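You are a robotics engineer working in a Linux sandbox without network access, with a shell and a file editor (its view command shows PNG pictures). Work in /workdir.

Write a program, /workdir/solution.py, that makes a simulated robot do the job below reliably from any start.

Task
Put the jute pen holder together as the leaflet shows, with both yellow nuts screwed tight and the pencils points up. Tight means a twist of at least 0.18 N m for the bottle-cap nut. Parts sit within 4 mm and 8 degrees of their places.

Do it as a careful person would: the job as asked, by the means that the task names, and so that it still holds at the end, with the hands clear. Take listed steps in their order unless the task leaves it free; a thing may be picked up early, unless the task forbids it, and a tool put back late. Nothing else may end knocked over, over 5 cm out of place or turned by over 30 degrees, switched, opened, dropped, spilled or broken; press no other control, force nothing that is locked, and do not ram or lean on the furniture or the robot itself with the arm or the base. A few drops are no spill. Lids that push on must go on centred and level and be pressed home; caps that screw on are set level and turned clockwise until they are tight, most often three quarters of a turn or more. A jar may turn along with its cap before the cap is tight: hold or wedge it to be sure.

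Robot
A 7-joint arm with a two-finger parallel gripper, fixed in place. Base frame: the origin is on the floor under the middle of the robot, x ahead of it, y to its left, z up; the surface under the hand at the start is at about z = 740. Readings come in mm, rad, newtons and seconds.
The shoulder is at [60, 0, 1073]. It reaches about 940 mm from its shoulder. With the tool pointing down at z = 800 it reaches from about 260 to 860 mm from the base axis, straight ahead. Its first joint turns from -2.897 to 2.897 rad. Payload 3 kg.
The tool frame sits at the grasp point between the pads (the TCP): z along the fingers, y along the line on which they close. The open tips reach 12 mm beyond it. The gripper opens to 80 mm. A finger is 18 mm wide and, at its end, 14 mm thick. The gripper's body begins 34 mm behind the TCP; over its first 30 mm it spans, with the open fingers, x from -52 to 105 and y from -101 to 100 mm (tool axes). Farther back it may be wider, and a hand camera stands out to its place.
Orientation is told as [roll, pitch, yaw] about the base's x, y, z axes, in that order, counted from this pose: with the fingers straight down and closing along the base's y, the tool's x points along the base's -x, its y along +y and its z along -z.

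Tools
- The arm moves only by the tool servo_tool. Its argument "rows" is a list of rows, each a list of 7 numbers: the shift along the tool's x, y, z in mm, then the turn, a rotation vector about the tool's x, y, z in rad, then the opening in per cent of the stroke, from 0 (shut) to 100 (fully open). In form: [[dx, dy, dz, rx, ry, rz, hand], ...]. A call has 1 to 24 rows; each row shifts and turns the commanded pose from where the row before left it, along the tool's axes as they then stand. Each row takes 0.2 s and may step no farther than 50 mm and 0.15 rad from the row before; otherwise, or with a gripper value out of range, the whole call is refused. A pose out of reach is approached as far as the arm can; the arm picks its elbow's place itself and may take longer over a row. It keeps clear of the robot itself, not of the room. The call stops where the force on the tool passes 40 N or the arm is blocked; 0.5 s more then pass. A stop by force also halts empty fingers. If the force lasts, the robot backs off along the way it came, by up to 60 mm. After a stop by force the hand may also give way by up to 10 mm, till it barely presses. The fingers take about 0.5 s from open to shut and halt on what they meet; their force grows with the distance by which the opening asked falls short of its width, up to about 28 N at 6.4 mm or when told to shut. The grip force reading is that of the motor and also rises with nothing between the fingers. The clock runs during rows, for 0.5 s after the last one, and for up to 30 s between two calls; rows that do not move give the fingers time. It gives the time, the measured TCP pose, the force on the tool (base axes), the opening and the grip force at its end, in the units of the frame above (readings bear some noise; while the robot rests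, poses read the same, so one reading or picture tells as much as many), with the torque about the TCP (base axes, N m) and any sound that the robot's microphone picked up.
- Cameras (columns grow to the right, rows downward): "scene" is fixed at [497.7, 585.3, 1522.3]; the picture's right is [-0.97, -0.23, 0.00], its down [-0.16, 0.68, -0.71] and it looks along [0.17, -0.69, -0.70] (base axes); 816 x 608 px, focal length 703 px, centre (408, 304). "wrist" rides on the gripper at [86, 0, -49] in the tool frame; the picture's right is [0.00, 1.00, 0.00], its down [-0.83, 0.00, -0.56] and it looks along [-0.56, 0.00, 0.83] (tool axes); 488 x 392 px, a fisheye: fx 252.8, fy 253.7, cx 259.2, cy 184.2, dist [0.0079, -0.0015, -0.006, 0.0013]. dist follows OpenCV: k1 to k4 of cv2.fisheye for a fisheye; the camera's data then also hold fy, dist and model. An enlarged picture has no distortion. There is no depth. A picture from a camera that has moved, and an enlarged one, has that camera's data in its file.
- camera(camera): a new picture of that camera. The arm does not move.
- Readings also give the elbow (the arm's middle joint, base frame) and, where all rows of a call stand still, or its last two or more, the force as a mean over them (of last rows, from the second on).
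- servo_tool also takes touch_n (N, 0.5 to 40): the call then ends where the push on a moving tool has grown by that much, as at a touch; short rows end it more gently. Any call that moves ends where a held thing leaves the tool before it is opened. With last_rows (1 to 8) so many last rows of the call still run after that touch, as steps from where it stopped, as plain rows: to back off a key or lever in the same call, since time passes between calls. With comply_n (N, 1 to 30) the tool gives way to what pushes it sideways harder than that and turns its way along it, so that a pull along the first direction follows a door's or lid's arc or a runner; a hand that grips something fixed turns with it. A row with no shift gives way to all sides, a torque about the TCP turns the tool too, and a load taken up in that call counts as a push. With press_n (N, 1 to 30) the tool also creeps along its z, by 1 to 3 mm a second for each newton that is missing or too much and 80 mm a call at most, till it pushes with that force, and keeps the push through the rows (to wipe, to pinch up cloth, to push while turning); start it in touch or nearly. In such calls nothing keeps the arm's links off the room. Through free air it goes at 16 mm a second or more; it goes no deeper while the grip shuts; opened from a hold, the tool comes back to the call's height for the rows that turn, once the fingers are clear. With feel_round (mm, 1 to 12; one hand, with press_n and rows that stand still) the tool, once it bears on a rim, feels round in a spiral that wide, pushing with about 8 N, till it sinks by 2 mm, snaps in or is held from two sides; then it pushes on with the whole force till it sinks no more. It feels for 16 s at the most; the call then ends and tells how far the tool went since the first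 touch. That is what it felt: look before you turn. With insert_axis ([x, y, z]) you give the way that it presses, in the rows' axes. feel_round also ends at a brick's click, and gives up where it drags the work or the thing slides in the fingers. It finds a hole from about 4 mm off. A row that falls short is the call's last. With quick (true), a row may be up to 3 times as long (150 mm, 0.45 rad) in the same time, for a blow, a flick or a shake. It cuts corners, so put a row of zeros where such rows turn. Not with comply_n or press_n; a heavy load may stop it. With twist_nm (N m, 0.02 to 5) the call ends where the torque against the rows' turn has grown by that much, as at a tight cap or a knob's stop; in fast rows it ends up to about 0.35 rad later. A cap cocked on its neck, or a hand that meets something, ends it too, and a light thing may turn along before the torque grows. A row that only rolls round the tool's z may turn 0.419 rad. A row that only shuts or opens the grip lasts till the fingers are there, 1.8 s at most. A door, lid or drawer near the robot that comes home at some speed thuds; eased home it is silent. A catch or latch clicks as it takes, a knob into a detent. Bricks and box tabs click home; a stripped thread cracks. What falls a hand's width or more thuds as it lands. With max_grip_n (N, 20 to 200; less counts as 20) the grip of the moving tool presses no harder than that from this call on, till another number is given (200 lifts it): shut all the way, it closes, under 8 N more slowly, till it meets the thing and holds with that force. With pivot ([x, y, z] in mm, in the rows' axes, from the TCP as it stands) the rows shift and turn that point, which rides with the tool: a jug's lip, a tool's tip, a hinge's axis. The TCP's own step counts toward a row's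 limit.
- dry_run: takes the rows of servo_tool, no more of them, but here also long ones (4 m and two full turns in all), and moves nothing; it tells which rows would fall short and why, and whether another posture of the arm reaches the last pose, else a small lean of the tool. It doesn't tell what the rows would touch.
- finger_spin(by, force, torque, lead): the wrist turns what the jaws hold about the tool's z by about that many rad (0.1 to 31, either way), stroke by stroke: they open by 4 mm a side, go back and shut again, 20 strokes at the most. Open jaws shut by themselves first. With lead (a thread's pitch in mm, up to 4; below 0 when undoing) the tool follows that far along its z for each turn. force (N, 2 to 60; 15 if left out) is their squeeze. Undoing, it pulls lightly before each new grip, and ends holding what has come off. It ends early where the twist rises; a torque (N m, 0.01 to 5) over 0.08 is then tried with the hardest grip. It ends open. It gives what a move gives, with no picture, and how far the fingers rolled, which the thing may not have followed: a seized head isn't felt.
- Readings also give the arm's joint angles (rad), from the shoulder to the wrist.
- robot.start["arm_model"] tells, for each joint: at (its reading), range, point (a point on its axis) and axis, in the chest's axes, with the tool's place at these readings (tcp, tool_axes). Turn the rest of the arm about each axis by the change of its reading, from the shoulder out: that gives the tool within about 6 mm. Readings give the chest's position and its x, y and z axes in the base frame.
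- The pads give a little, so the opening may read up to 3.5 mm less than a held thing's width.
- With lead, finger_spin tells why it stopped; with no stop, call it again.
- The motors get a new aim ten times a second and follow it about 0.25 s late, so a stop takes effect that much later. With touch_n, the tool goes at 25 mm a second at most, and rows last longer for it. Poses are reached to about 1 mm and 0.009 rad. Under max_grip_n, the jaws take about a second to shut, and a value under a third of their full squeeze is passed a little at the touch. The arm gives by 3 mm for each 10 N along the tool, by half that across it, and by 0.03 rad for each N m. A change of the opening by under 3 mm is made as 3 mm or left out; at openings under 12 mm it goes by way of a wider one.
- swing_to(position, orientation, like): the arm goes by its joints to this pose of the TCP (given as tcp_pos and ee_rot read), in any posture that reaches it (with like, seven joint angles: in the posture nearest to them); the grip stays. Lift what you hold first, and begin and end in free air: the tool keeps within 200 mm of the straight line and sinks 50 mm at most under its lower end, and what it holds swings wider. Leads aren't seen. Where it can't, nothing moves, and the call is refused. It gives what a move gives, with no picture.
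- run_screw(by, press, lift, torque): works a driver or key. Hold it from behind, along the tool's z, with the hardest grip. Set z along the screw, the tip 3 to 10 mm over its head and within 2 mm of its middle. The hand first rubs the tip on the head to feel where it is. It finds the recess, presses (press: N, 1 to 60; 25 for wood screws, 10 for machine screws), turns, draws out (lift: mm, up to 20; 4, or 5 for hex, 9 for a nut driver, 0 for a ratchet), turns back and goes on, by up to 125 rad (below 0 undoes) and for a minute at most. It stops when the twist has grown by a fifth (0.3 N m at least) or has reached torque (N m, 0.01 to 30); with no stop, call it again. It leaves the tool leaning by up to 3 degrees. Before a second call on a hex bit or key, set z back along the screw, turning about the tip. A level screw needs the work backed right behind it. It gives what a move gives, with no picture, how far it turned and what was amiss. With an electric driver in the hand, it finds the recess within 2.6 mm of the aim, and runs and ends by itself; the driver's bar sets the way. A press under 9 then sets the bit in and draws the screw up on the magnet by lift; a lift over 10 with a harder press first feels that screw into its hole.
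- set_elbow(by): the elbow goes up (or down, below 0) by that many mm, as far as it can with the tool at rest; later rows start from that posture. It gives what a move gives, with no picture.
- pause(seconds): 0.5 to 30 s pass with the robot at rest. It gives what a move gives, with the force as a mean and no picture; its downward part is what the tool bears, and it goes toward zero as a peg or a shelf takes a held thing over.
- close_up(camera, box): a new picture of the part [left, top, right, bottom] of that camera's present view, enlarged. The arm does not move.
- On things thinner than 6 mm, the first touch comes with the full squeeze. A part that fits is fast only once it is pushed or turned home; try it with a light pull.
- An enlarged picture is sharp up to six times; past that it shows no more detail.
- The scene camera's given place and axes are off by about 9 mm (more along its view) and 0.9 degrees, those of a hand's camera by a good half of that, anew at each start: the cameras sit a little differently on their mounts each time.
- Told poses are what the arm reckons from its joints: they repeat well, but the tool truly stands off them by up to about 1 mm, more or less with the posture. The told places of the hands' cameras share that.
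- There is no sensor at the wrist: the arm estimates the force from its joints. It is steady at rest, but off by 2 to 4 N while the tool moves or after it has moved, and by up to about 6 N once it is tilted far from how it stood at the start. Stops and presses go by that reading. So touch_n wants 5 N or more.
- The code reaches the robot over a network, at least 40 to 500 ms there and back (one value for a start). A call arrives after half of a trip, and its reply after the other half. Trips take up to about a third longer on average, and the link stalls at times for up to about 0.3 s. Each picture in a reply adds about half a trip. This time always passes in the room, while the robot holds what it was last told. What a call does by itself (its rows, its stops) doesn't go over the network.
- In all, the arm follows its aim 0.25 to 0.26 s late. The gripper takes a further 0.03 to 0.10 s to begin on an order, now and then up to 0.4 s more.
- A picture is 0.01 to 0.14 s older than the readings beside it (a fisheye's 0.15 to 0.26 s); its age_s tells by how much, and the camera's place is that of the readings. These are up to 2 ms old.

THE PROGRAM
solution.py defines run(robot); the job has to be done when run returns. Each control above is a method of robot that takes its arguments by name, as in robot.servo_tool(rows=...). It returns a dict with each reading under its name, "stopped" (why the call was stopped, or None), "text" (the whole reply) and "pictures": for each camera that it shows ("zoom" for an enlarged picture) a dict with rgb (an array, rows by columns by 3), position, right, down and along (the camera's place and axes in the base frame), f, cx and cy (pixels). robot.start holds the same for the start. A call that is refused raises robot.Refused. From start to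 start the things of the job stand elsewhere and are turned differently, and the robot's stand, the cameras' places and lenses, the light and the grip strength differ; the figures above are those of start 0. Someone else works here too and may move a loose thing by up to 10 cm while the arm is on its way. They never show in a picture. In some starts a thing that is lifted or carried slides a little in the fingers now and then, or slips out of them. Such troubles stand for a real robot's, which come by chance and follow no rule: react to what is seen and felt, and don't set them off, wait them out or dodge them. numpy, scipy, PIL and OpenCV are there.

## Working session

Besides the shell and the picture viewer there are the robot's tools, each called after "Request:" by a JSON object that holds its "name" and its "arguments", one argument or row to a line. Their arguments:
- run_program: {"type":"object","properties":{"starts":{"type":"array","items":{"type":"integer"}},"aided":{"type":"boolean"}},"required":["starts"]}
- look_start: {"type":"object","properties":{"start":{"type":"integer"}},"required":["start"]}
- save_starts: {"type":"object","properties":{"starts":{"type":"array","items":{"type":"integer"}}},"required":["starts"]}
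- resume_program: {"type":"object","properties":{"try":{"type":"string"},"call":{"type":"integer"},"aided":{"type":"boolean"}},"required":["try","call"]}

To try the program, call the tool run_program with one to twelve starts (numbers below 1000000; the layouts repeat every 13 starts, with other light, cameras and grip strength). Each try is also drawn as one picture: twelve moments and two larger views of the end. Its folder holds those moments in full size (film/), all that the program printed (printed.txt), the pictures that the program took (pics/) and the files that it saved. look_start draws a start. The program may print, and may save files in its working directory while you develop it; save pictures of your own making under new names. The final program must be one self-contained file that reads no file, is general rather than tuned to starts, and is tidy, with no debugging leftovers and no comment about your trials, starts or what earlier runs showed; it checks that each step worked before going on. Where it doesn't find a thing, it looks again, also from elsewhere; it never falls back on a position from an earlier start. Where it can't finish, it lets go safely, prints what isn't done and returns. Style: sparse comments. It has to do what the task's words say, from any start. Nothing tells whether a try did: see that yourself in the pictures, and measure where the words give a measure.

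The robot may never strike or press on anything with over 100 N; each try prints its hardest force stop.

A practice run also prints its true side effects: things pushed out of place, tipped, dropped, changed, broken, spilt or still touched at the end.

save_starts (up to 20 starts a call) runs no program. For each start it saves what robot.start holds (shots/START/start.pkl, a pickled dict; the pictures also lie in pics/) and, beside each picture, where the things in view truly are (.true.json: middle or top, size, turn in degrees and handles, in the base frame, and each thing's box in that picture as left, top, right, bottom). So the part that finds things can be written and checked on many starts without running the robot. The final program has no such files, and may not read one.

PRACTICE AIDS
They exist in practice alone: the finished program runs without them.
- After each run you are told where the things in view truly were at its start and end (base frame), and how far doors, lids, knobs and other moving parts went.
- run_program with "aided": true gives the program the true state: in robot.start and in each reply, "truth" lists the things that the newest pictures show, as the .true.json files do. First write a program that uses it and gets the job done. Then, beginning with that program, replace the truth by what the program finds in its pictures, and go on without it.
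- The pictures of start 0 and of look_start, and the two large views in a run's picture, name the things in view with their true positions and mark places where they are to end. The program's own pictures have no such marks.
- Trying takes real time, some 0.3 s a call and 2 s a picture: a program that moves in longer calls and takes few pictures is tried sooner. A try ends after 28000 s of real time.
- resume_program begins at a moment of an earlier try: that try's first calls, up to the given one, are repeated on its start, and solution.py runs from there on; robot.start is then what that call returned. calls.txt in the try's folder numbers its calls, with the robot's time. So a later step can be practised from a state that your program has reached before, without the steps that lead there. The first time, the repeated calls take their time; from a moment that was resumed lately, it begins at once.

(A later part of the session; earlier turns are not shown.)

```bash
cd /workdir && cat src/k_job.py
```

```text
# ---------------------------------------------------------------- the leaflet's steps

class Step:
    """A part, its seat on the base, and the heights at which it must pass something on its way down."""

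    def __init__(self, kind, seat, gates=(), play=1.3, host=None, drop=0, verb="fit", cost=0):
        self.kind, self.seat, self.gates = kind, seat, gates
        self.play, self.host, self.drop, self.verb, self.cost = play, host, drop, verb, cost
        self.turned = self.detours = 0

    def __str__(self):
        return f"{self.verb} the {self.kind}"


def leaflet():
    tall, short = SLAB + TALL, SLAB + SHORT
    yoke, cross = SLAB + REEL, short + EARS - DIVIDER
    cans = {"tall can": (-CAN_X, tall), "short can": (CAN_X, short)}
    steps = [Step(kind, flat(cans[kind][0], ROW, SLAB), [(COLLAR_TOP, "base")]) for kind in ("short can", "tall can")]
    steps += [Step("reel", flat(s * STUD_X, ROW, SLAB), [(STUD_TOP, "base")], 1.0) for s in SIDES]
    steps += [Step("yoke", flat(0, ROW, yoke), [(tall, "tall can"), (short, "short can"), (STUD_TOP, "base")], 1.1)]
    for s in SIDES[::-1]:
        steps += [Step("nut", flat(s * STUD_X, ROW, yoke + YOKE + THREAD), [(STUD_TOP, "base")], 1.1),
                  Step("nut", flat(s * STUD_X, ROW, yoke + YOKE), verb="tighten")]
    for paint, host, layer in (("red", "tall can", 0), ("green", "short can", 0),
                               ("green", "tall can", 1), ("red", "short can", 1)):
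        (u, top), height = cans[host], yoke + YOKE + layer * BANGLE
        steps.append(Step(paint + " bangle", flat(u, ROW, height), [(top, host)], 1.3, host, top - height - 14))
    slot = [(cross + DIVIDER, "orange divider"), (cross + DIVIDER / 2, "orange divider")]
    orange = Step("orange divider", flat(CAN_X, ROW, cross), [(short, "short can")], 1.3, "short can", 10)
    blue = Step("blue divider", flat(CAN_X, ROW, cross, np.pi / 2), slot, 0.8, "short can", 10)
    for step, checked in ((orange, [orange]), (blue, [orange, blue, orange])):
        steps += [step, *(Step(other.kind, other.seat, verb="straighten") for other in checked)]
    return steps + [Step(paint + " pencil", flat(i * HOLE_X, HOLE_Y, SLAB + 2), [(BLOCK_TOP, "base")], 2.0)
                    for i, paint in ((-1, "red"), (0, "yellow"), (1, "blue"))]


THREAD, PITCH = 3.0, 1.0
TIGHT, JAMMED, SHORT_STROKE = 0.23, 1.3, 0.55
SQUEEZE = 14
# sideways tries for a part that meets something, in units of the play: towards the camera and across
NUDGES = np.array([(0, 0), (0, 0), (1, 0), (-1, 0), (2, 0), (-2, 0), (0, 1), (0, -1), (3.5, 0), (-3.5, 0)])


class Job:
    def __init__(self, robot):
        self.arm = Arm(robot)
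        self.eyes = Eyes(self.arm)
        self.world = World(740.0)
        self.mover = Mover(self.arm, self.eyes, self.world)
        self.scout = Scout(self.arm, self.eyes, self.mover, self.world)
        self.left = leaflet()
        self.surveyed = False
        self.grasp = None   # how the held part was taken
        self.chances = 0    # tries left with this grip
        self.astray = None  # a part whose place is in doubt

    def targets(self, thing, steps):
        return [Target(self.arm.kin, self.world, thing, step) for step in steps]

    def stopovers(self, thing, *attitudes):
        """Where a part can be left to get a better grip on it: upright if possible, else lying, else as given."""
        world, kind = self.world, thing.kind
        spot, sky, to_base = world.free_spot(thing, self.arm.kin.shoulder), world.skyline(thing), world.base.pose.inv()
        found = [Step(kind, to_base * self.scout.frame.up(16))] if kind == "yoke" else []
        steady = [rest.R for rest, _ in rests(kind)[:1 if kind.endswith(("yoke", "pencil")) else 2]]
        for rank, attitude in enumerate(steady + list(attitudes)):
            alike, cost = len(grasps(kind)[1]) > 2 and attitude[2, 2] > 0.999, 12 * rank + 8 * (kind == "yoke")
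            for yaw in ROUND[::36 if alike else 5]:
                turn = rot(EZ * yaw) @ attitude
                points = part(kind, Pose(R=turn)).points()
                place = spot - (*points[:, :2].mean(0), points[:, 2].min() - 0.5)
                if kind != "yoke" or sky.headroom(points + place) > 0:
                    found.append(Step(kind, to_base * Pose(place, turn), drop=12, cost=cost))
        return found

    # ------------------------------------------------------------ taking

    def plan(self, thing, *steps, rough=False):
        return plan_move(self.arm.kin, self.world, thing, self.targets(thing, steps), rough)

    def plan_aside(self, thing):
        return self.plan(thing, *self.stopovers(thing))

    def blockers(self, thing):
        """The loose parts that keep the hand from a part, the likeliest first."""
        world = self.world
        loose, world.loose = world.loose, [thing]
        plan = self.plan(thing) or self.plan(thing, rough=True)
        world.loose = loose
        room = {other: clearance(HAND + fingers(plan[1].opening), plan[1].pose, other.points())
                for other in loose if plan and other is not thing}
        return sorted((other for other in room if room[other] < 5), key=room.get)

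    def choose(self, things, step):
        """A part with a grasp and a stance to take it in, and whether it can go straight to its seat; or None."""
        side = self.world.base.pose.R[:, 0] * step.seat.p[0]
        things = sorted(things, key=lambda thing: -thing.pose.p @ side)
        awkward = []
        for thing in things:
            plan = self.plan(thing, step)
            if plan and (sum(p.cost for p in plan) < 11 or step.detours or step.kind.endswith(("yoke", "pencil"))):
                return thing, *plan, True
            awkward += [(thing, *plan, True)] if plan else []
        for thing in things:
            plan = self.plan_aside(thing) or (not awkward and self.plan(thing, rough=True))
            if plan:
                return thing, *plan, False
        if awkward:
            return awkward[0]
        for other in self.blockers(things[0]):
            plan = self.plan_aside(other)
            if plan:
                return other, *plan, False
        return None

    def doubt(self, thing):
        self.world.loose.remove(thing)
        self.astray = thing

    def hover(self, thing, stance, sure):
        """Goes over a part and looks at it. Gives the pose to grip it in, or None if it is not there."""
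        tips = stance.pose([(x, y * stance.opening / 2, 12) for x in (-9, 9) for y in SIDES])[:, 2].min()
        rise = way_out(stance.pose) * (thing.points()[:, 2].max() + 32 - tips)
        self.mover.travel(stance.pose.moved(rise), stance.joints, stance.opening)
        seen = self.scout.revisit(thing, sure)
        if not seen:
            return None
        before, thing.pose = thing.pose, seen.pose
        return thing.pose * before.inv() * stance.pose

    def descend(self, pose):
        arm, out = self.arm, way_out(pose)
        self.mover.go(pose.moved(out * ((arm.pose.p - pose.p) @ out - 18)), step=9, rest=1)
        arm.feel(pose, 4, 8, 2)
        if np.linalg.norm(arm.pose.p - pose.p) > 3.5:
            self.world.mishaps.append(pose)
            raise Setback("the hand met something on its way down")

    def close_on(self, width, **limit):
        arm, opening = self.arm, self.arm.opening
        arm.grip(width - SQUEEZE, **limit)
        if not arm.holds() or arm.width > width + 4:
            arm.grip(opening)
            raise Setback("the grip missed")

    def withdraw(self, height):
        start = self.arm.pose
        self.mover.go(start.moved(way_out(start) * 20), step=7, rest=0, free=False)
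        self.mover.go(start.moved(way_out(start) * height), step=15)

    def take(self, thing, grasp, pose, shift):
        arm, height = self.arm, (self.arm.pose.p - pose.p) @ way_out(pose)
        self.descend(pose)
        off = pose.inv()(arm.pose.p) * (1, 0, 1)
        self.close_on(grasp.width)
        self.world.loose.remove(thing)
        self.grasp, self.mover.held = grasp, thing.at(Pose(-off) * grasp.pose.inv())
        if np.any(shift):
            self.mover.go(arm.pose.up(1), pose.moved(shift + EZ), step=5)
        self.withdraw(height)

    def dislodge(self, thing):
        """Draws a part that cannot be gripped into the open, provided that it has just been measured."""
        arm = self.arm
        stance = thing is self.scout.confirmed and plan_drag(arm.kin, self.world, thing)
        if not stance:
            self.doubt(thing)
            raise Setback(f"the {thing.kind} cannot be gripped where it is")
        self.mover.travel(stance.pose.up(50), stance.joints)
        self.doubt(thing)
        arm.grip(0)
        arm.feel(stance.pose.up(-5), 2.5, 6)
        arm.move(arm.pose.up(-2), arm.pose.up(-2).moved(stance.exit), step=4, touch_n=16)
        self.withdraw(50)

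    def fetch(self, step):
        things = [thing for thing in self.world.loose if thing.kind == step.kind]
        if not things:
            return self.scout.search(step.kind, self.scout.frame((0, -150, 0)))
        choice = self.choose(things, step)
        if not choice:
            return self.dislodge(things[-1])
        thing, grasp, stance, direct = choice
        pose = self.hover(thing, stance, self.scout.sure)
        if pose is None:
            self.doubt(thing)
        elif np.linalg.norm(pose.p - stance.pose.p) < 4 and angle_between(pose, stance.pose) < 0.06:
            self.chances = 3 if direct else 0
            self.take(thing, grasp, pose, stance.exit)

    # ------------------------------------------------------------ fitting

    def in_hand(self):
        return self.mover.held.at(self.arm.pose * self.mover.held.pose)

    def look_in_hand(self, view, others):
        """Measures how the part sits between the fingers; it may have slid."""
        held, across, up = self.mover.held, view.tool.R[:, 1], way_out(view.tool)
        thing = held.at(view.tool * held.pose)
        pads = Pose(view.tool(EZ * PAD), np.column_stack([np.cross(across, up), across, up]))
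        if held.kind.endswith("can"):
            thing.solids = [solid.squashed(min(1, (view.width + 0.3) / 50)) for solid in held.solids]
        if held.kind == "yoke":
            seen, share = match(thing, [view], pads, (2, 0.4, 2, 0.015, 0.05, 0.015), others,
                                grid(6, i0=(9, 1), i2=(9, 1), i4=(0.18, 0.02)), step=1.0)
        else:
            # One camera tells little of depth, so a part is taken to have sunk straight down unless more shows.
            seen, share = match(thing, [view], pads, (0.05, 0.4, 3, 0.01, 0.002, 0.01), others,
                                grid(6, i2=(12, 0.5)), (1.5, 1.0, 0.8), 1.0)

        def after_slide(sunk, turn):
            guess = thing.at(pads * Pose(-EZ * sunk, rot(EY * turn)) * pads.inv() * thing.pose)
            return match(guess, [view], pads, (5, 0.6, 5, 0.03, 0.1, 0.03), others,
                         grid(6, i0=(14, 1.4), i2=(14, 1.4), i4=(0.18, 0.02)), step=1.0)

        for least, slides in ((0.4, [(0, 0), (20, 0)]), (0.3, [(0, turn) for turn in (0.35, -0.35, 0.7, -0.7)])):
            if share < least:
                other, better = max(itertools.starmap(after_slide, slides), key=lambda pair: pair[1])
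                if better > share + 0.2:
                    seen, share = other, better
        if share > 0.2:
            held.pose = view.tool.inv() * seen.pose
        elif self.chances >= 0:
            raise Setback(f"the {held.kind} does not sit in the hand as it should")

    def look_at_load(self, focus, margin):
        """A close-up of the held part and of these points."""
        points = self.in_hand().points()
        points = points[points[:, 2] < max(self.arm.pose.p[2] + 12, points[:, 2].min() + 10)][::20]
        view = self.eyes.zoom(np.vstack([points, focus]), margin)
        self.look_in_hand(view, self.world.around(np.reshape(focus, (-1, 3)).mean(0)))
        return view

    def sight(self, step, gate):
        """Looks at the part and at what it has to pass; gives the latter's offset from its place."""
        world, (height, name) = self.world, gate
        mate, focus = world.mounted(name), world.base.pose((*step.seat.p[:2], height))
        view = self.look_at_load(focus, 22)
        turn = 0.03 if name.endswith("divider") else 0.002
        seen, share = match(mate, [view], Pose(focus), (1.0, 1.0, 0.6, turn / 2, turn / 2, turn),
                            [self.in_hand(), *world.around(focus, mate)],
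                            grid(6, i0=(3.5, 0.5), i1=(3.5, 0.5)), (1.5, 1.0, 0.8), 1.0)
        return ((seen.pose * mate.pose.inv())(focus) - focus) * (1, 1, 0) * (share > 0.25)

    def tool_at(self, step, stance, height, offset=(0, 0, 0)):
        """The tool's pose that holds the part over its seat with its foot at that height above the table."""
        seat = (self.world.base.pose * step.seat).up(height - step.seat.p[2]).moved(offset)
        return seat * Pose(R=rot(EZ * stance.spin)) * self.mover.held.pose.inv()

    def foot(self):
        return self.in_hand().pose.p[2] - self.world.table

    def check_hold(self, step, stance):
        """The stance was chosen for a certain hold; it may leave no room once the part has slid."""
        moved = self.mover.held.pose * self.grasp.pose
        shift, turn = np.linalg.norm(moved.p), np.linalg.norm(rotvec(moved.R))
        now = Stance(self.tool_at(step, stance, step.seat.p[2] + stance.lift + 2), stance.spin, 0)
        changed = shift > 3 or turn > 0.04
        if turn > 0.16 or (changed and not self.targets(self.in_hand(), [step])[0].admits(now, self.grasp.width)):
            raise Setback(f"the {self.mover.held.kind} has slid in the fingers")

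    def note_touch(self, height):
        """A part that has met a gate has its foot at that height, which tells how far it is from the camera."""
        pose, error = self.in_hand().pose, height - self.foot()
        ray = unit(pose.p - self.arm.pose(EYE))
        if 0.8 < abs(error) < 9:
            self.mover.held.pose = self.arm.pose.inv() * pose.moved(ray * error / min(ray[2], -0.5))

    def nudges(self, step, reach):
        toward = unit((self.arm.pose(EYE) - self.in_hand().pose.p) * (1, 1, 0))
        return step.play * NUDGES[np.abs(NUDGES).max(1) <= reach] @ (toward, np.cross(EZ, toward))

    def pass_gate(self, step, stance, gate, depth):
        """Brings the part through a gate; gives the offset at which it went."""
        mover, height = self.mover, gate[0]
        for nudge in self.nudges(step, 4):
            offset = self.sight(step, gate) + nudge
            self.check_hold(step, stance)
            for gap in (6, 3):
                if self.foot() > height + gap + 1 or gap == 3:
                    mover.go(self.tool_at(step, stance, height + gap, offset), step=6)
            before = mover.held.pose
            mover.feel(self.tool_at(step, stance, depth, offset), 1.5, 6)
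            if self.foot() < height - 3.2:
                self.look_at_load(self.in_hand().pose.p, 15)
                if self.foot() < height - 3.2 and angle_between(before, mover.held.pose) < 0.035:
                    return offset
            elif step.kind != "yoke":
                self.note_touch(height)
            mover.go(self.arm.pose.up(max(2, height + 9 - self.foot())), step=5)
        raise Setback(f"the {step.kind} does not pass the {gate[1]}")

    def lower(self, step, stance):
        """Brings the part from above into its seat, or as near to it as the hand can follow."""
        mover, offset, end = self.mover, np.zeros(3), step.seat.p[2] + stance.lift
        for gate in step.gates:
            if self.foot() > gate[0] + 20:
                mover.go(self.tool_at(step, stance, gate[0] + (15 if gate is step.gates[0] else 8), offset), step=6)
            offset = self.pass_gate(step, stance, gate, max(gate[0] - 7, end + 1))
        if not step.gates:
            mover.go(self.tool_at(step, stance, end + 25), step=6)
        line = self.arm.pose
        for nudge in self.nudges(step, 1):
            if nudge.any():
                mover.go(line.moved(nudge).up(self.arm.pose.p[2] + 3 - line.p[2]), step=3)
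            if self.foot() > end + 9:
                mover.feel(self.arm.pose.up(end + 4 - self.foot()), 4, 8, 0)
            mover.feel(self.arm.pose.up(end - (stance.lift == 0) - self.foot()), 1.5, 6)
            if self.foot() < end + (3.5 if step.gates else 6):
                return
        if self.chances > 1 and step.gates:
            raise Setback(f"the {step.kind} sticks on its way down")

    def place(self, step, stance):
        """Takes the held part to a seat and lets it go there."""
        arm, mover, world = self.arm, self.mover, self.world
        entry = step.gates[0][0] if step.gates else step.seat.p[2] + stance.lift
        mover.carry(self.tool_at(step, stance, entry + 42), stance.joints)
        view = self.look_at_load(world.base.points()[::200] if step.gates else self.in_hand().pose.p, 10)
        if step.gates and not self.scout.locate_base(view, 8, self.in_hand()):
            self.scout.find_base()
            raise Setback("the base was not where it had been")
        self.check_hold(step, stance)
        self.lower(step, stance)
        top, mover.held = self.in_hand().points()[:, 2].max(), None
        thing = part(step.kind, world.base.pose * step.seat * Pose(R=rot(EZ * stance.spin)))
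        arm.grip(max(stance.opening, 13))
        return thing, max(top + 35 - arm.pose.p[2], 45)

    def easy_attitude(self):
        """About as the part is held now, with the jaws nearly level; the yoke must not be left on its edge."""
        across, thing = self.arm.pose.R[:, 1], self.in_hand()
        slope = np.arcsin(across[2])
        wanted = np.copysign(np.clip(abs(slope), 0.3 * (thing.kind == "yoke"), 0.35), slope)
        return rot(unit(np.cross(across, EZ)) * (wanted - slope)) @ thing.pose.R

    def deliver(self, step):
        """Takes the held part to its seat or, when this grip is spent, to a stopover."""
        self.chances -= 1
        if self.chances < 0:
            self.look_at_load(self.in_hand().pose.p, 15)
        thing, self.grasp.pose = self.in_hand(), self.mover.held.pose.inv()
        stance = self.chances >= 0 and plan_put(self.targets(thing, [step]), self.grasp)
        stance = stance or plan_put(self.targets(thing, self.stopovers(thing, self.easy_attitude())), self.grasp)
        if not stance:
            self.chances = 1
            raise Setback(f"there is no way to put the {thing.kind} down")
        thing, height = self.place(stance.step, stance)
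        step.detours += 1
        if stance.step is step or np.sin(2 * thing.pose.lean) > 0.02:
            self.astray = thing
        else:
            self.world.loose.append(thing)
        self.withdraw(height)

    def inspect(self, thing):
        """Looks at a seat; gives the part as seen in or above it, or None."""
        centre = middle(thing)
        view = self.eyes.zoom(np.vstack([thing.points()[::20], centre + EZ * 20]), 15)
        others = self.world.around(centre, thing)
        if thing.kind.endswith("divider"):
            thing.pose = Pose(thing.pose.p, self.scout.settle(thing, [view], 14)[0].pose.R)
        seen, share = match(thing, [view], Pose(centre), (1.2, 1.2, 6, 0.04, 0.04, 0.04), others,
                            grid(6, i0=(2, 1), i1=(2, 1), i2=(8, 0.7)), step=1.0)
        return seen if share > (0.45 if thing.solids[0].paint in CLOSE_TO_WOOD else 0.27) else None

    def verify(self, thing, step):
        """Whether a part is in its seat, and how it was seen. If need be, looks at the base and from other sides."""
        for turn in (None, 0, 70):
            if turn is not None:
                self.scout.face(thing, turn)
                if not self.scout.locate_base(self.eyes.zoom(self.world.base.points()[::200], 10), 8, thing):
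                    self.scout.find_base()
            thing.pose = self.world.base.pose * step.seat
            seen = self.inspect(thing)
            off = middle(seen) - middle(thing) if seen else EZ * 99
            low = off[2] < 2.2 or step.verb != "tighten"
            if low and np.linalg.norm(off) < 4 and angle_between(seen.pose, thing.pose) < 0.12:
                return True, seen
        return False, seen

    def trace(self, step):
        """Finds out what has become of a part that is out of the hand; tells whether it is in its seat."""
        thing, near = part(step.kind, self.world.base.pose * step.seat), middle(self.astray)
        close = self.astray.kind == step.kind and np.linalg.norm((near - middle(thing))[:2]) < 50
        seated, seen = self.verify(thing, step) if close else (False, None)
        if seated:
            self.world.fitted.append(thing)
        elif seen:
            self.world.loose.append(seen)
        else:
            self.scout.search(self.astray.kind, near)
        self.astray = None
        return seated

    def straighten(self, step):
        """A divider lies loose on the rim. Tells whether it is square to the base, and else turns it back."""
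        thing, seat = self.world.mounted(step.kind), self.world.base.pose * step.seat
        seen = self.scout.revisit(thing, 0.35)
        if not seen:
            step.detours += 1
            self.scout.face(thing, 70 * (step.detours - 1))
            raise Setback(f"the {step.kind} is not to be seen")
        thing.pose = seen.pose
        if abs(np.sin(thing.pose.yaw - seat.yaw)) < 4 * DEG:
            return True
        plan = self.plan(thing, step)
        pose = plan and self.hover(thing, plan[1], 0.35)
        if not pose:
            raise Setback(f"the {step.kind} cannot be gripped where it is")
        self.descend(pose)
        self.close_on(plan[0].width)
        skew = np.arctan(np.tan(thing.pose.yaw - seat.yaw))
        self.mover.go(self.arm.pose.turned(-skew, thing.pose.p), turn=0.03)
        thing.pose = thing.pose.turned(-skew, thing.pose.p)
        self.arm.grip(max(plan[1].opening, 13))
        self.withdraw(50)
        return False

    # ------------------------------------------------------------ screwing

    def stroke(self, home, stance, axis, testing):
        """Grips the nut, turns it and lets go. A testing stroke begins slowly and tells whether the nut is tight."""
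        arm = self.arm

        def arc(end, step, press=0):
            start = angle_between(home, arm.aim)
            angles = np.linspace(start, end, int(abs(end - start) / step) + 2)[1:]
            return [home.turned(-angle, axis).up(-press) for angle in angles]

        if angle_between(home, arm.pose) > 0.05:
            self.mover.go(*arc(0, 0.145), turn=0.149, rest=1)
        if np.linalg.norm((arm.pose.p - home.p)[:2]) > 0.9:
            self.mover.go(home, rest=1)
        self.close_on(30, max_grip_n=30)
        tight = testing and not arm.move(*arc(0.3, 0.03), rest=0, free=False, twist_nm=TIGHT)
        # The hand springs back after a stop, so it always goes on clockwise, with the pads slipping if need be.
        self.mover.go(*arc(SHORT_STROKE if tight else stance.stroke, 0.06 if tight else 0.145, press=1),
                      turn=0.149, rest=0, free=False, twist_nm=JAMMED)
        arm.grip(stance.opening, max_grip_n=200)
        return tight

    def tighten(self, step):
        """Turns the last nut down its stud till it has stood up to the test twist twice running."""
        nut, seat = self.world.fitted[-1], self.world.base.pose * step.seat
        stance = plan_strokes(self.arm.kin, self.world, nut, seat)
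        if not stance:
            raise Setback("there is no room to turn the nut")
        stance.pose = nut.pose * seat.inv() * stance.pose
        home = self.hover(nut, stance, 0.35)
        if home is None:
            self.scout.find_base()
            raise Setback("the nut is not to be seen on its stud")
        self.descend(home)
        full, passed = THREAD / PITCH * 2 * np.pi, 0
        while passed < 2:
            if step.turned > 2 * full:
                step.turned = 1.5 * full
                raise Setback("the nut does not come tight")
            passed = passed + 1 if self.stroke(home, stance, nut.pose.p, step.turned > 1.02 * full) else 0
            angle = SHORT_STROKE if passed else stance.stroke
            sunk = PITCH * np.clip(full - step.turned, 0, angle) / (2 * np.pi)
            step.turned, home, nut.pose = step.turned + angle, home.up(-sunk), nut.pose.up(-sunk)
        step.turned = full
        self.withdraw(50)
        self.scout.locate_base(self.eyes.zoom(self.world.base.points()[::200], 10), 8)
        if not self.verify(nut, step)[0]:
            raise Setback("the nut is not down on the yoke")
        return True

    # ------------------------------------------------------------ the whole job

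    def do(self, step):
        """One attempt at a step; tells whether it is done."""
        if not self.surveyed:
            self.scout.survey()
            self.surveyed = True
        if step.verb == "tighten":
            return self.tighten(step)
        if step.verb == "straighten":
            return self.straighten(step)
        if not self.mover.held and not self.astray:
            self.fetch(step)
        if self.mover.held:
            self.deliver(step)
        return bool(self.astray) and self.trace(step)

    def recover(self):
        """Gets the hand clear after a setback, and notes a part that it has lost."""
        arm, mover = self.arm, self.mover
        if mover.held and not arm.gripping:
            self.astray, mover.held = self.in_hand(), None
            arm.grip(self.grasp.width + 8)
        elif arm.gripping and not mover.held:
            arm.grip(arm.width + 8)
        points = arm.pose(mover.outline())
        rise = np.clip(25 - self.world.skyline().headroom(points), 0, 130)
        if rise > 1:
            arm.move(arm.pose.moved(way_out(arm.pose) * rise), step=5, touch_n=12)

    def persist(self, step):
        """Attempts a step till it is done or there is no more hope; tells which."""
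        for attempt in range(20):
            self.scout.sure = 0.58 - 0.008 * attempt
            try:
                if self.do(step):
                    return True
            except Exception as setback:
                print(f"Trying to {step}: {setback}.")
                self.recover()
            if self.scout.searches > 5:
                break
        return False

    def assemble(self):
        for step in list(self.left):
            if self.persist(step):
                self.left.remove(step)
            elif step.verb != "straighten":
                break
            self.world.mishaps.clear()

    def stand_back(self):
        """Puts down whatever is still in the hand, and lifts the hand clear."""
        arm = self.arm
        try:
            if self.mover.held:
                self.chances = 0
                self.deliver(self.left[0])
        except Exception as setback:
            print(f"Trying to put a part down: {setback}.")
        if arm.gripping:
            arm.move(arm.pose.up(self.world.table - arm.pose.p[2]), step=5, touch_n=6)
            arm.grip(arm.width + 14)
        arm.move(arm.pose.up(60), step=5, touch_n=12)


def run(robot):
    job = Job(robot)
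    for stage in (job.assemble, job.stand_back):
        try:
            stage()
        except robot.Refused as refusal:
            print(f"The robot refused a move: {refusal}.")
    print("Not done: " + ", ".join(map(str, job.left)) + "." if job.left else "The pen holder is assembled.")
```

```bash
cd /workdir && cat src/h_plan.py src/i_move.py
```

```text
# ---------------------------------------------------------------- choosing grasps

PAD = 3.0
EYE = np.array([86.0, 0.0, -49.0])
ROUND = np.arange(0, 360, 10) * DEG
TWOFOLD = np.array([0, np.pi])
TILTS = (0, 10, 18, 25, 32, 40, 47, 54, -10, -20, -30, -38, -46, -54)
HAND_POINTS = np.vstack([solid.edges(EZ, 25)[0] for solid in HAND])


class Grasp:
    """The tool's pose in a part's frame, with the pads' middle at a point of it."""

    def __init__(self, point, width, tilt, yaw=0, roll=0, cost=0.0):
        axes = tool_axes(yaw * DEG, tilt * DEG, roll * DEG)
        self.pose = Pose(np.array(point, float) - axes[:, 2] * PAD, axes)
        self.width, self.cost = width, cost + 0.4 * (tilt / 20) ** 2 + 0.1 * abs(roll)


def over(floor, tilt):
    """The lowest height of the pads' middle that keeps the tips off a floor."""
    return floor + 10.6 * np.cos(tilt * DEG) + 8.5 * abs(np.sin(tilt * DEG))


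def off_table(height, tilt):
    """The pads' offset from a thin part that lies on its side, with the tips just bearing on the table."""
    return np.sign(tilt) * (height - over(-3, 90 - abs(tilt)))


def round_grasps(width, heights):
    """Across a round part: by its middle, or a little short of it where the hand leans far."""
    return [Grasp((-np.sign(t) * short, 0, max(h, over(0, t))), width, t, cost=c + 0.6 * short)
            for t in TILTS for h, c in heights for short in ((0, 5) if abs(t) > 28 else (0,))]


def grasps(kind):
    """The ways to hold a part, the turns about its axis that leave it the same, and how it may be rocked."""
    if kind.endswith("can"):
        top = TALL if kind == "tall can" else SHORT
        return round_grasps(50, [(top - 17, 0), (top - 8, 2), (top / 2, 2)]), ROUND, (0, 6, -6)
    if kind == "reel":
        return round_grasps(26, [(20, 0), (26, 2), (32, 5)]), ROUND, (0, 8, -8, 16, -16)
    if kind == "nut":
        from_below = [Grasp((0, 0, NUT - h), 30, t, cost=-12) for t, h in ((130, 13.5), (126, 17), (-144, 15))]
        return round_grasps(30, [(0, 0), (17, 4)]) + from_below, ROUND, (0, 7, -7, 14, -14)
    if kind.endswith("bangle"):
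        return round_grasps(60, [(0, 0)]), ROUND, (0,)
    if kind == "yoke":
        return [Grasp((x, 0, max(z, over(floor, t))), width, t, yaw=180, roll=r, cost=x / 30 + c)
                for x, width in ((44, 68), (52, 68), (79, 32)) for z, floor, c in ((4, -8, 0), (8, -2, 1.5))
                for t in (0, 8, 16, 25, 34) for r in (0, -5, 5, -10, 10) if width * np.tan(abs(r) * DEG) < 7
                ], TWOFOLD, (0,)
    if kind.endswith("divider"):
        holds = [(t, DIVIDER - depth, c) for t in TILTS for depth, c in ((5, 0), (1, 1.5))]
        faces = [Grasp((x, 0, h), 4, t, cost=c + 0.5 + abs(x - 13 * np.sign(-t or 1)) / 13 + 3 * (abs(x) > 13))
                 for x in (0, 13, -13, 19, -19) for t, h, c in holds]
        edges = [Grasp((0, 0, h), 50, t, yaw=90 + skew, cost=c + abs(skew) / 5)
                 for skew in (0, 11, -11) for t, h, c in holds]
        lying = [Grasp((0, off_table(2, t), DIVIDER - 8), 50, t, yaw=90, cost=3) for t in (56, 66, -44, -54, -66)]
        return faces + edges + lying, TWOFOLD, (0,)
    return [Grasp((x, 0, z), 7, t, cost=c + abs(z - 72) / 10 + abs(t - 54) / 40 - 0.4 * (t / 20) ** 2)
            for z in (62, 72, 82) for t in (46, 54, 62, 70, -68, -78)
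            for x, c in ((0, 0), (-3 * np.sign(t), 1), (off_table(3.5, t), 6))], np.arange(0, 360, 6) * DEG, (0,)


def pinches(kind):
    """Where a part can be taken at all: a point, the axis that the pads close on, and the width there."""
    if kind.endswith("can"):
        top = TALL if kind == "tall can" else SHORT
        return [((0, 0, z), "y", 50) for z in (top - 15, top - 5, top / 2, 10)] + [((0, 23, top - 6), "y", 4)]
    if kind == "reel":
        return [((0, 0, z), "y", 26) for z in (17, 30, 5)] + [((0, 0, REEL / 2), "z", REEL)]
    if kind == "nut":
        return [((0, 0, z), "y", 30) for z in (11, 4)] + [((0, 0, NUT / 2), "z", NUT)]
    if kind.endswith("bangle"):
        return [((0, 0, 8), "y", 60), ((0, 28, 7), "y", 4), ((0, 28, BANGLE / 2), "z", BANGLE)]
    if kind == "yoke":
        return [*(((x, 0, 3), "y", 68 if x < 66 else 32) for x in (0, 25, 55, 79, 112)),
                *(((x, y, YOKE / 2), "z", YOKE) for x, y in ((0, 24), (58, 26), (58, -26), (85, 0), (112, 0)))]
    if kind.endswith("divider"):
        return [((0, 0, 48), "x", 50), ((0, 0, 20), "x", 40), ((0, 0, 28), "z", DIVIDER),
                *(((x, 0, z), "y", 4) for x, z in ((0, 50), (18, 50), (13, 28), (13, 7)))]
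    return [((0, 0, z), "y", 7) for z in (65, 85, 45, 105, 20)]


def rough_grasps(kind):
    """Ways to get hold of an awkwardly placed part, down to the very corners of the pads."""
    found = []
    for rank, (point, line, width) in enumerate(pinches(kind)):
        corner = 8 + (width / 12 if kind.endswith(("can", "bangle")) else 0)
        shifts = (0, 0), (0, 6), (7, 6), (-7, 6), (corner, corner), (-corner, corner)
        for side, angle, (x, back) in itertools.product((0, 180), range(-170, 170, 17), shifts):
            turns = {"x": (angle, 90 + side, 0), "y": (angle, side, 0), "z": (0, angle, 90 - side)}[line]
            grasp = Grasp(point, width, *turns)
            grasp.pose = grasp.pose * Pose((x, 0, -back))
            grasp.cost = rank + min(grasp.cost, 4) + 0.03 * (x * x + back * back)
            found += [grasp] * (side == 0 or line == "z" or any(point[:2]))
    return found


def clearance(solids, tool, points):
    x, y, z = tool.coordinates(points)
    close = (np.abs(x - 25) < 95) & (np.abs(y) < 120) & (np.abs(z + 80) < 105)
    near = np.column_stack([x[close], y[close], z[close]])
    return min([12.0] + [solid.distance(near).min() for solid in solids if len(near)])


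def way_out(tool):
    """Upwards, in the plane between the pads."""
    return unit(EZ - tool.R[:, 1] * tool.R[2, 1])


def exits(thing, points):
    """The shifts that bring a flat part out from under whatever overhangs it, the shortest first."""
    own = thing.points()
    top = own[:, 2].max()
    points = points[np.linalg.norm(points - thing.pose.p, axis=1) < 200]
    above, beside = cKDTree(points[points[:, 2] > top + 1, :2]), points[points[:, 2] < top + 1]
    if np.ptp(own[:, 2]) > 16 or thing.kind == "yoke" or above.query(own[:, :2])[0].min() > 3:
        return [np.zeros(3)]
    found = []
    for angle in ROUND:
        for shift in np.outer(range(3, 100, 3), rot(EZ * angle) @ EX):
            if len(beside) and thing.distance(beside - shift).min() < 1.5:
                break
            if above.query((own + shift)[:, :2])[0].min() > 4:
                found.append(shift)
                break
    return sorted(found, key=np.linalg.norm) or [np.zeros(3)]


class Stance:
    """A pose of the tool on a part, how wide the fingers may open there, and what speaks against it."""

    def __init__(self, pose, spin, cost):
        self.pose, self.spin, self.cost = pose, spin, cost
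        self.opening = self.room = self.joints = self.step = self.exit = None
        self.lift = self.stroke = 0


class Site:
    """Where a part is to be taken or left."""

    def __init__(self, kin, world, thing, pose, gaps, hover):
        self.kin, self.world, self.thing, self.pose = kin, world, thing, pose
        self.gaps, self.hover = gaps, hover
        self.hard, self.low, self.tall = world.obstacles(pose.p, thing)
        self.exits = [np.zeros(3)]

    def stances(self, grasp, spins, rocks=(0,), lift=0):
        """Stances within reach, the handiest first."""
        found = []
        rises = self.pose.R[2] @ Rotation.from_rotvec(np.outer(spins, EZ)).as_matrix() @ grasp.pose.R
        downward = (rises[:, 2] < -0.15) & (np.abs(rises[:, 1]) < 0.45 + 0.01 * max(rocks))
        for spin, rock in itertools.product(spins[downward], rocks):
            tool = self.pose.up(lift) * Pose(R=rot(EZ * spin)) * grasp.pose
            middle, axes = tool(EZ * PAD), rot(np.cross(tool.R[:, 1], EZ) * rock * DEG) @ tool.R
            tool = Pose(middle - axes[:, 2] * PAD, axes)
            slack = self.kin.slack(tool)
            if slack > 0:
                heading = np.arctan2(-tool.R[0, 1], tool.R[1, 1])
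                cost = 0.25 * abs(wrap(heading - self.kin.azimuth(tool.p))) + 0.25 * abs(rock)
                found.append(Stance(tool, spin, cost + 4 * np.exp(-slack / 15) + 4 * np.exp(-slack / 3)))
        return sorted(found, key=lambda stance: stance.cost)

    def slides(self, tool, width, shift):
        shares = np.linspace(1, 0, int(np.ceil(np.linalg.norm(shift) / 5)), endpoint=False)
        return all(clearance(HAND + fingers(width), tool.moved(shift * share), self.hard) > 1.5 for share in shares)

    def admits(self, stance, width):
        """Checks a stance against the surroundings and the arm, and adds to its cost."""
        pose, table = stance.pose, self.world.table
        body = pose(HAND_POINTS)[:, 2].min() - table
        tips = pose([(x, y * (width / 2 + 19), 12) for x in (-7, 7) for y in SIDES])
        if body < 2 or tips[:, 2].min() < table - 1.5:
            return False
        body = min(body, clearance(HAND, pose, self.hard))
        if body < 0.5:
            return False
        options = []
        for gap in self.gaps:
            opening = min(width + 2 * gap, 80)
            room = min(clearance(fingers(opening), pose.moved(way_out(pose) * h), self.hard) for h in (0, 9))
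            options.append((0.3 * max(0, 3.5 - room) ** 2 + 0.3 * (self.gaps[0] - gap), opening, room))
            if room > 3.5:
                break
        cost, stance.opening, room = min(options)
        stance.room = min(room, body)
        q = stance.joints = self.kin.posture(pose) if room > 0 and self.kin.slack(pose.up(self.hover)) > 0 else None
        high = None if q is None else self.kin.solve(pose.up(self.hover), q)
        elbow_room = -1 if high is None else min(self.world.arm_room(self.kin.limbs(joints)) for joints in (q, high))
        if elbow_room < 0:
            return False
        cost += 0.1 * max(0, 30 - elbow_room)
        cost += 0.06 * max(0, 9 - body) ** 2 + 3 * (clearance(HAND, pose, self.tall) < 3)
        cost += 6 * (clearance(HAND + fingers(stance.opening), pose, self.low) < 3)
        cost += 2 * self.world.hidden(pose.up(self.hover)(EYE), pose(EZ * PAD), self.thing)
        stance.exit = next((shift for shift in self.exits if self.slides(pose, width, shift)), None)
        cost += 7 * self.world.ill_luck(pose) + 8 * (stance.exit is None)
        stance.cost += cost + max(self.kin.strain(q), self.kin.strain(high))
        return True

    def best(self, stances, width, limit):
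        best = None
        for stance in stances:
            if stance.cost >= limit:
                break
            if self.admits(stance, width) and stance.cost < limit:
                best, limit = stance, stance.cost
        return best

    def stroke(self, stances, width):
        """The best clockwise run of stances, told by its first one."""
        usable = {round(s.spin / DEG / 10) % 36: s for s in stances
                  if self.admits(s, width) and s.room > 2.5 and s.cost < 6}
        best = None
        for first, stance in usable.items():
            run = [stance]
            while len(run) < 15 and (first - len(run)) % 36 in usable:
                run.append(usable[(first - len(run)) % 36])
                if np.abs(run[-1].joints - run[-2].joints).max() > 0.6:
                    break
                cost = np.mean([s.cost for s in run]) + 25 / (len(run) - 1)
                if len(run) > 4 and (not best or cost < best[0]):
                    best = cost, stance, (len(run) - 1) * 10 * DEG
        if best:
            cost, stance, stance.stroke = best
            stance.cost = cost
            return stance


class Target(Site):
    """Where a part is to be left. Where the hand cannot follow it down, it may drop by so much."""

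    def __init__(self, kin, world, thing, step):
        super().__init__(kin, world, thing, world.base.pose * step.seat, (4, 3), 60)
        self.step, self.host, self.drop = step, world.mounted(step.host), step.drop
        self.spins = grasps(thing.kind)[1]

    def lifts(self, grasp):
        if not self.host:
            return range(0, self.drop + 1, 4)
        points = self.host.points()
        for lift in range(0, self.drop + 1, 2):
            tool = self.pose.up(lift) * grasp.pose
            if clearance(HAND, tool, points) > 2.5 and clearance(fingers(grasp.width), tool, points) > 1:
                return [lift]
        return []

    def stance(self, grasp, limit):
        for lift in self.lifts(grasp):
            extra = self.step.cost + lift * (0.12 if self.host else 0.5)
            put = extra < limit and self.best(self.stances(grasp, self.spins, lift=lift), grasp.width, limit - extra)
            if put:
                put.step, put.lift, put.cost = self.step, lift, put.cost + extra
                return put
        return None


def plan_put(targets, grasp, limit=90):
    """The best stance for leaving a part at one of these targets, or None."""
    best = None
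    for target in targets:
        best = target.stance(grasp, best.cost - 0.3 if best else limit) or best
    return best


def plan_move(kin, world, thing, targets=(), rough=False):
    """The best grasp for taking a part, to one of the targets if any are given, with its stance, or None."""
    family, spins, rocks = grasps(thing.kind)
    if rough:
        family, spins, rocks = rough_grasps(thing.kind), spins[::1 + len(spins) // 30], (0, 15, -15, 30, -30)
    here = Site(kin, world, thing, thing.pose, (7, 5, 3), 50)
    here.exits = exits(thing, here.hard)
    own = part(thing.kind, Pose()).points()
    best, limit = None, 40
    for grasp in sorted(family, key=lambda g: g.cost):
        stances = grasp.cost < limit and here.stances(grasp, spins, rocks)
        if stances and clearance(HAND + fingers(grasp.width + 10), grasp.pose, own) >= 2:
            pick = here.best(stances, grasp.width, limit - grasp.cost)
            put = pick and (plan_put(targets, grasp, limit - grasp.cost - pick.cost) if targets else Stance(None, 0, 0))
            if put:
                best, limit = (grasp, pick), grasp.cost + pick.cost + put.cost
    return best


def plan_drag(kin, world, thing):
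    """A stance of the shut fingers on top of a part, with the shift that draws it into the open, or None."""
    own = thing.points()
    top = own[np.argmax(own[:, 2] - np.linalg.norm((own - own.mean(0))[:, :2], axis=1))]
    site = Site(kin, world, thing, Pose(top), (0,), 50)
    beside = site.hard[thing.distance(site.hard) < 70]
    toward, shifts = unit(world.free_spot(thing, kin.shoulder) - top), []
    for angle in ROUND:
        way = np.outer(range(0, 64, 4), rot(EZ * angle) @ EX)
        rooms = np.array([thing.distance(beside - shift).min(initial=2) for shift in way])
        shifts.append(way[np.minimum.accumulate(rooms) > rooms[0] - 1][-1])
    site.exits = sorted((shift for shift in shifts if np.linalg.norm(shift) > 15),
                        key=lambda shift: -shift @ toward - np.linalg.norm(shift))
    best = None
    for grasp in sorted((Grasp((0, 0, over(0, tilt)), 0, tilt) for tilt in TILTS), key=lambda g: g.cost):
        best = site.best(site.stances(grasp, ROUND), 0, best.cost - 1 if best else 40) or best
    return best if best and best.exit is not None else None


def plan_strokes(kin, world, nut, seat):
    """The stance that allows the longest turns of a nut in its seat, or None."""
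    site = Site(kin, world, nut, seat, (4, 3), 60)
    best, limit = None, 14
    for grasp in sorted(grasps("nut")[0], key=lambda g: g.cost):
        stance = grasp.cost + 2 < limit and site.stroke(site.stances(grasp, ROUND), grasp.width)
        if stance and grasp.cost + stance.cost < limit:
            best, limit = stance, grasp.cost + stance.cost
    return best


# ---------------------------------------------------------------- getting about

class Mover:
    """Takes the hand, and what it holds, from place to place without touching anything."""

    def __init__(self, arm, eyes, world):
        self.arm, self.kin, self.eyes, self.world = arm, arm.kin, eyes, world
        self.held = None

    def outline(self):
        """Points on the hand and its load, in the tool's frame."""
        points = [HAND_POINTS, *(solid.edges(EZ, 25)[0] for solid in fingers(self.arm.width))]
        return np.vstack(points + ([self.held.points()[::7]] if self.held else []))

    def check_grip(self):
        if self.held and not self.arm.holds():
            raise Setback(f"the {self.held.kind} slipped out")

    def feel(self, *args):
        done = self.arm.feel(*args)
        self.check_grip()
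        return done

    def go(self, *poses, **options):
        arm = self.arm
        unhindered = arm.move(*poses, **options) or "blocked" in (arm.reading["stopped"] or "")
        self.check_grip()
        if not unhindered or np.linalg.norm(arm.pose.p - poses[-1].p) > 6 or angle_between(arm.pose, poses[-1]) > 0.2:
            self.world.mishaps.append(poses[-1])
            raise Setback("the way was blocked")

    def raised(self, pose, joints, level, points):
        """The pose lifted till its lowest point is at that level, and moved in or out if the reach asks for it."""
        high = pose.up(max(0, self.world.table + level - pose(points)[:, 2].min()))
        outward = (high.p - self.kin.shoulder) * (1, 1, 0)
        for _ in range(40):
            if high.p[2] > pose.p[2] and self.kin.slack(high) < 3:
                high = high.moved(unit(outward) * 4 * np.sign(550 - np.linalg.norm(outward)))
        return high, self.kin.solve(high, joints)

    def inward(self, pose, joints, distance):
        """The pose drawn towards the middle of the bench."""
        pose = pose.moved(unit((self.world.middle - pose.p) * (1, 1, 0)) * distance)
        return pose, None if joints is None else self.kin.solve(pose, joints)

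    def margin(self, a, b, sky, points):
        """By how much a swing between two postures has more room than it needs. Near its ends it needs little."""
        share = np.linspace(0, 1, int(np.abs(b - a).max() / 0.05) + 2)
        rooms = np.array([min(sky.room(self.kin.forward(q)[0](points)), self.world.arm_room(self.kin.limbs(q)))
                          for q in a + np.outer(share, b - a)])
        return (rooms - np.minimum(12, np.minimum(rooms[0] + 50 * share, rooms[-1] + 50 * share[::-1]) - 1)).min()

    def route(self, goal, joints, sky, points):
        """Ways out from the hand's place and from the goal, between whose ends the arm can swing."""
        tops = [thing.points()[:, 2].max() - self.world.table for thing in self.world.loose]
        best, most = None, -12
        for detours in ((0, 0), (0, 110), (110, 0), (110, 110), (220, 220)):
            for level in range(int(max([50] + tops)) + 20, 340, 20):
                ends = [self.raised(*end, level, points) for end in ((self.arm.pose, self.arm.joints), (goal, joints))]
                (first, a), (last, b) = (self.inward(*end, detour) for end, detour in zip(ends, detours))
                if a is None or b is None:
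                    continue
                headroom = min(sky.headroom(pose.moved((end.p - pose.p) * share)(points))
                               for pose, (end, _) in zip((first, last), ends) for share in np.linspace(0, 1, 8))
                margin = min(headroom - 12, self.margin(a, b, sky, points)) if headroom > 0 else -99
                if margin > most + 1 or margin > 0:
                    best, most = ([ends[0][0], first], b, ends[1][0]), margin
                if margin > 0:
                    return best
        if not best:
            raise Setback("no free way was found")
        return best

    def swing(self, joints):
        """By the joints; a swing that bows out far goes in halves, so that its path is known."""
        arm = self.arm
        path = [self.kin.forward(q)[0] for q in np.linspace(arm.joints, joints, 13)]
        bow = np.array([pose.p for pose in path]) - np.linspace(path[0].p, path[-1].p, 13)
        if bow[:, 2].min() < -35 or np.linalg.norm(bow, axis=1).max() > 130:
            self.swing((arm.joints + joints) / 2)
            path = path[6:]
        if not arm.swing(path[-1], joints):
            self.go(*path[1:])
        self.check_grip()
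        if np.linalg.norm(arm.pose.p - path[-1].p) > 15:
            raise Setback("the way was blocked")

    def travel(self, goal, joints=None, opening=None):
        arm = self.arm
        joints = self.kin.posture(goal) if joints is None else self.kin.solve(goal, joints)
        self.world.mishaps.append(goal)
        if joints is None:
            raise Setback("a place is out of reach")
        sky, points, start = self.world.skyline(), self.outline(), arm.pose
        turn = rotvec(start.R.T @ goal.R)
        line = [Pose(start.p + (goal.p - start.p) * t, start.R @ rot(turn * t)) for t in np.linspace(0, 1, 12)]
        rooms = [sky.room(pose(points)) for pose in line]
        slight = np.linalg.norm((goal.p - start.p)[:2]) < 8 and np.linalg.norm(turn) < 0.05
        if np.abs(joints - arm.joints).max() > 0.5 or (min(rooms) < 12 and not slight):
            for _ in range(3):
                way_up, posture, over_goal = self.route(goal, joints, sky, points)
                expected = self.kin.solve(way_up[-1], arm.joints)
                if np.linalg.norm(way_up[-1].p - arm.pose.p) > 3:
                    self.go(*way_up, step=30, rest=0)
                if expected is None or np.abs(expected - arm.joints).max() < 0.12:
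                    break
            self.swing(posture)
            if np.linalg.norm(over_goal.p - arm.pose.p) > 20:
                self.go(over_goal, step=30, rest=0)
        arm.opening = arm.opening if self.held else opening or arm.opening
        self.go(goal, step=25)
        self.world.mishaps.remove(goal)

    def carry(self, goal, joints):
        """Takes a load round the front of the base rather than across the open cans."""
        world, start = self.world, self.arm.joints
        ends = world.base.pose.inv()([self.arm.pose.p, goal.p])
        across = (np.abs(np.linspace(*ends, 50)[:, :2]) < 85).all(1)
        for (u, v, _), share in zip(ends, (0.3, 0.8)):
            if v > -110 and across.any() and not across[[0, -1]].any():
                posture = start + (joints - start) * share
                corner = Pose(world.base.pose((np.sign(u) * 150, -110, ends[1, 2])), self.kin.forward(posture)[0].R)
                corner = corner.up(max(0, 20 - world.skyline().headroom(corner(self.outline()))))
                if self.kin.solve(corner, posture) is not None and not world.ill_luck(corner):
                    self.travel(corner, posture)
        self.travel(goal, joints)

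    def vantage(self, points, distance, turn=0, tilt=-10, *without):
        """Goes where the camera sees the points well, as nearly as may be from the given side."""
        points = np.reshape(points, (-1, 3))
        centre, sky, outline = points.mean(0), self.world.skyline(), self.outline()
        options = []
        for t, lean, far in itertools.product((0, 35, -35, 70, -70, 115, -115, 160), (-20, 0, 18), (0, 60, 130)):
            axes = tool_axes(self.kin.azimuth(centre) + t * DEG, lean * DEG)
            pose = self.eyes.looking_at(centre, axes, distance + far)
            if self.kin.slack(pose) > 10 and sky.room(pose(outline)) > 25:
                hidden = self.world.hidden(pose(EYE), points[::len(points) // 30 + 1], *without)
                cost = abs(wrap((t - turn) * DEG)) + abs(lean - tilt) / 40 + far / 80
                options.append((cost + 4 * hidden + 7 * self.world.ill_luck(pose), pose))
        for _, pose in sorted(options, key=lambda option: option[0]):
            joints = self.kin.posture(pose)
            if joints is not None and self.world.arm_room(self.kin.limbs(joints)) > 15:
                return self.travel(pose, joints)
        raise Setback("a place cannot be looked at")
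```

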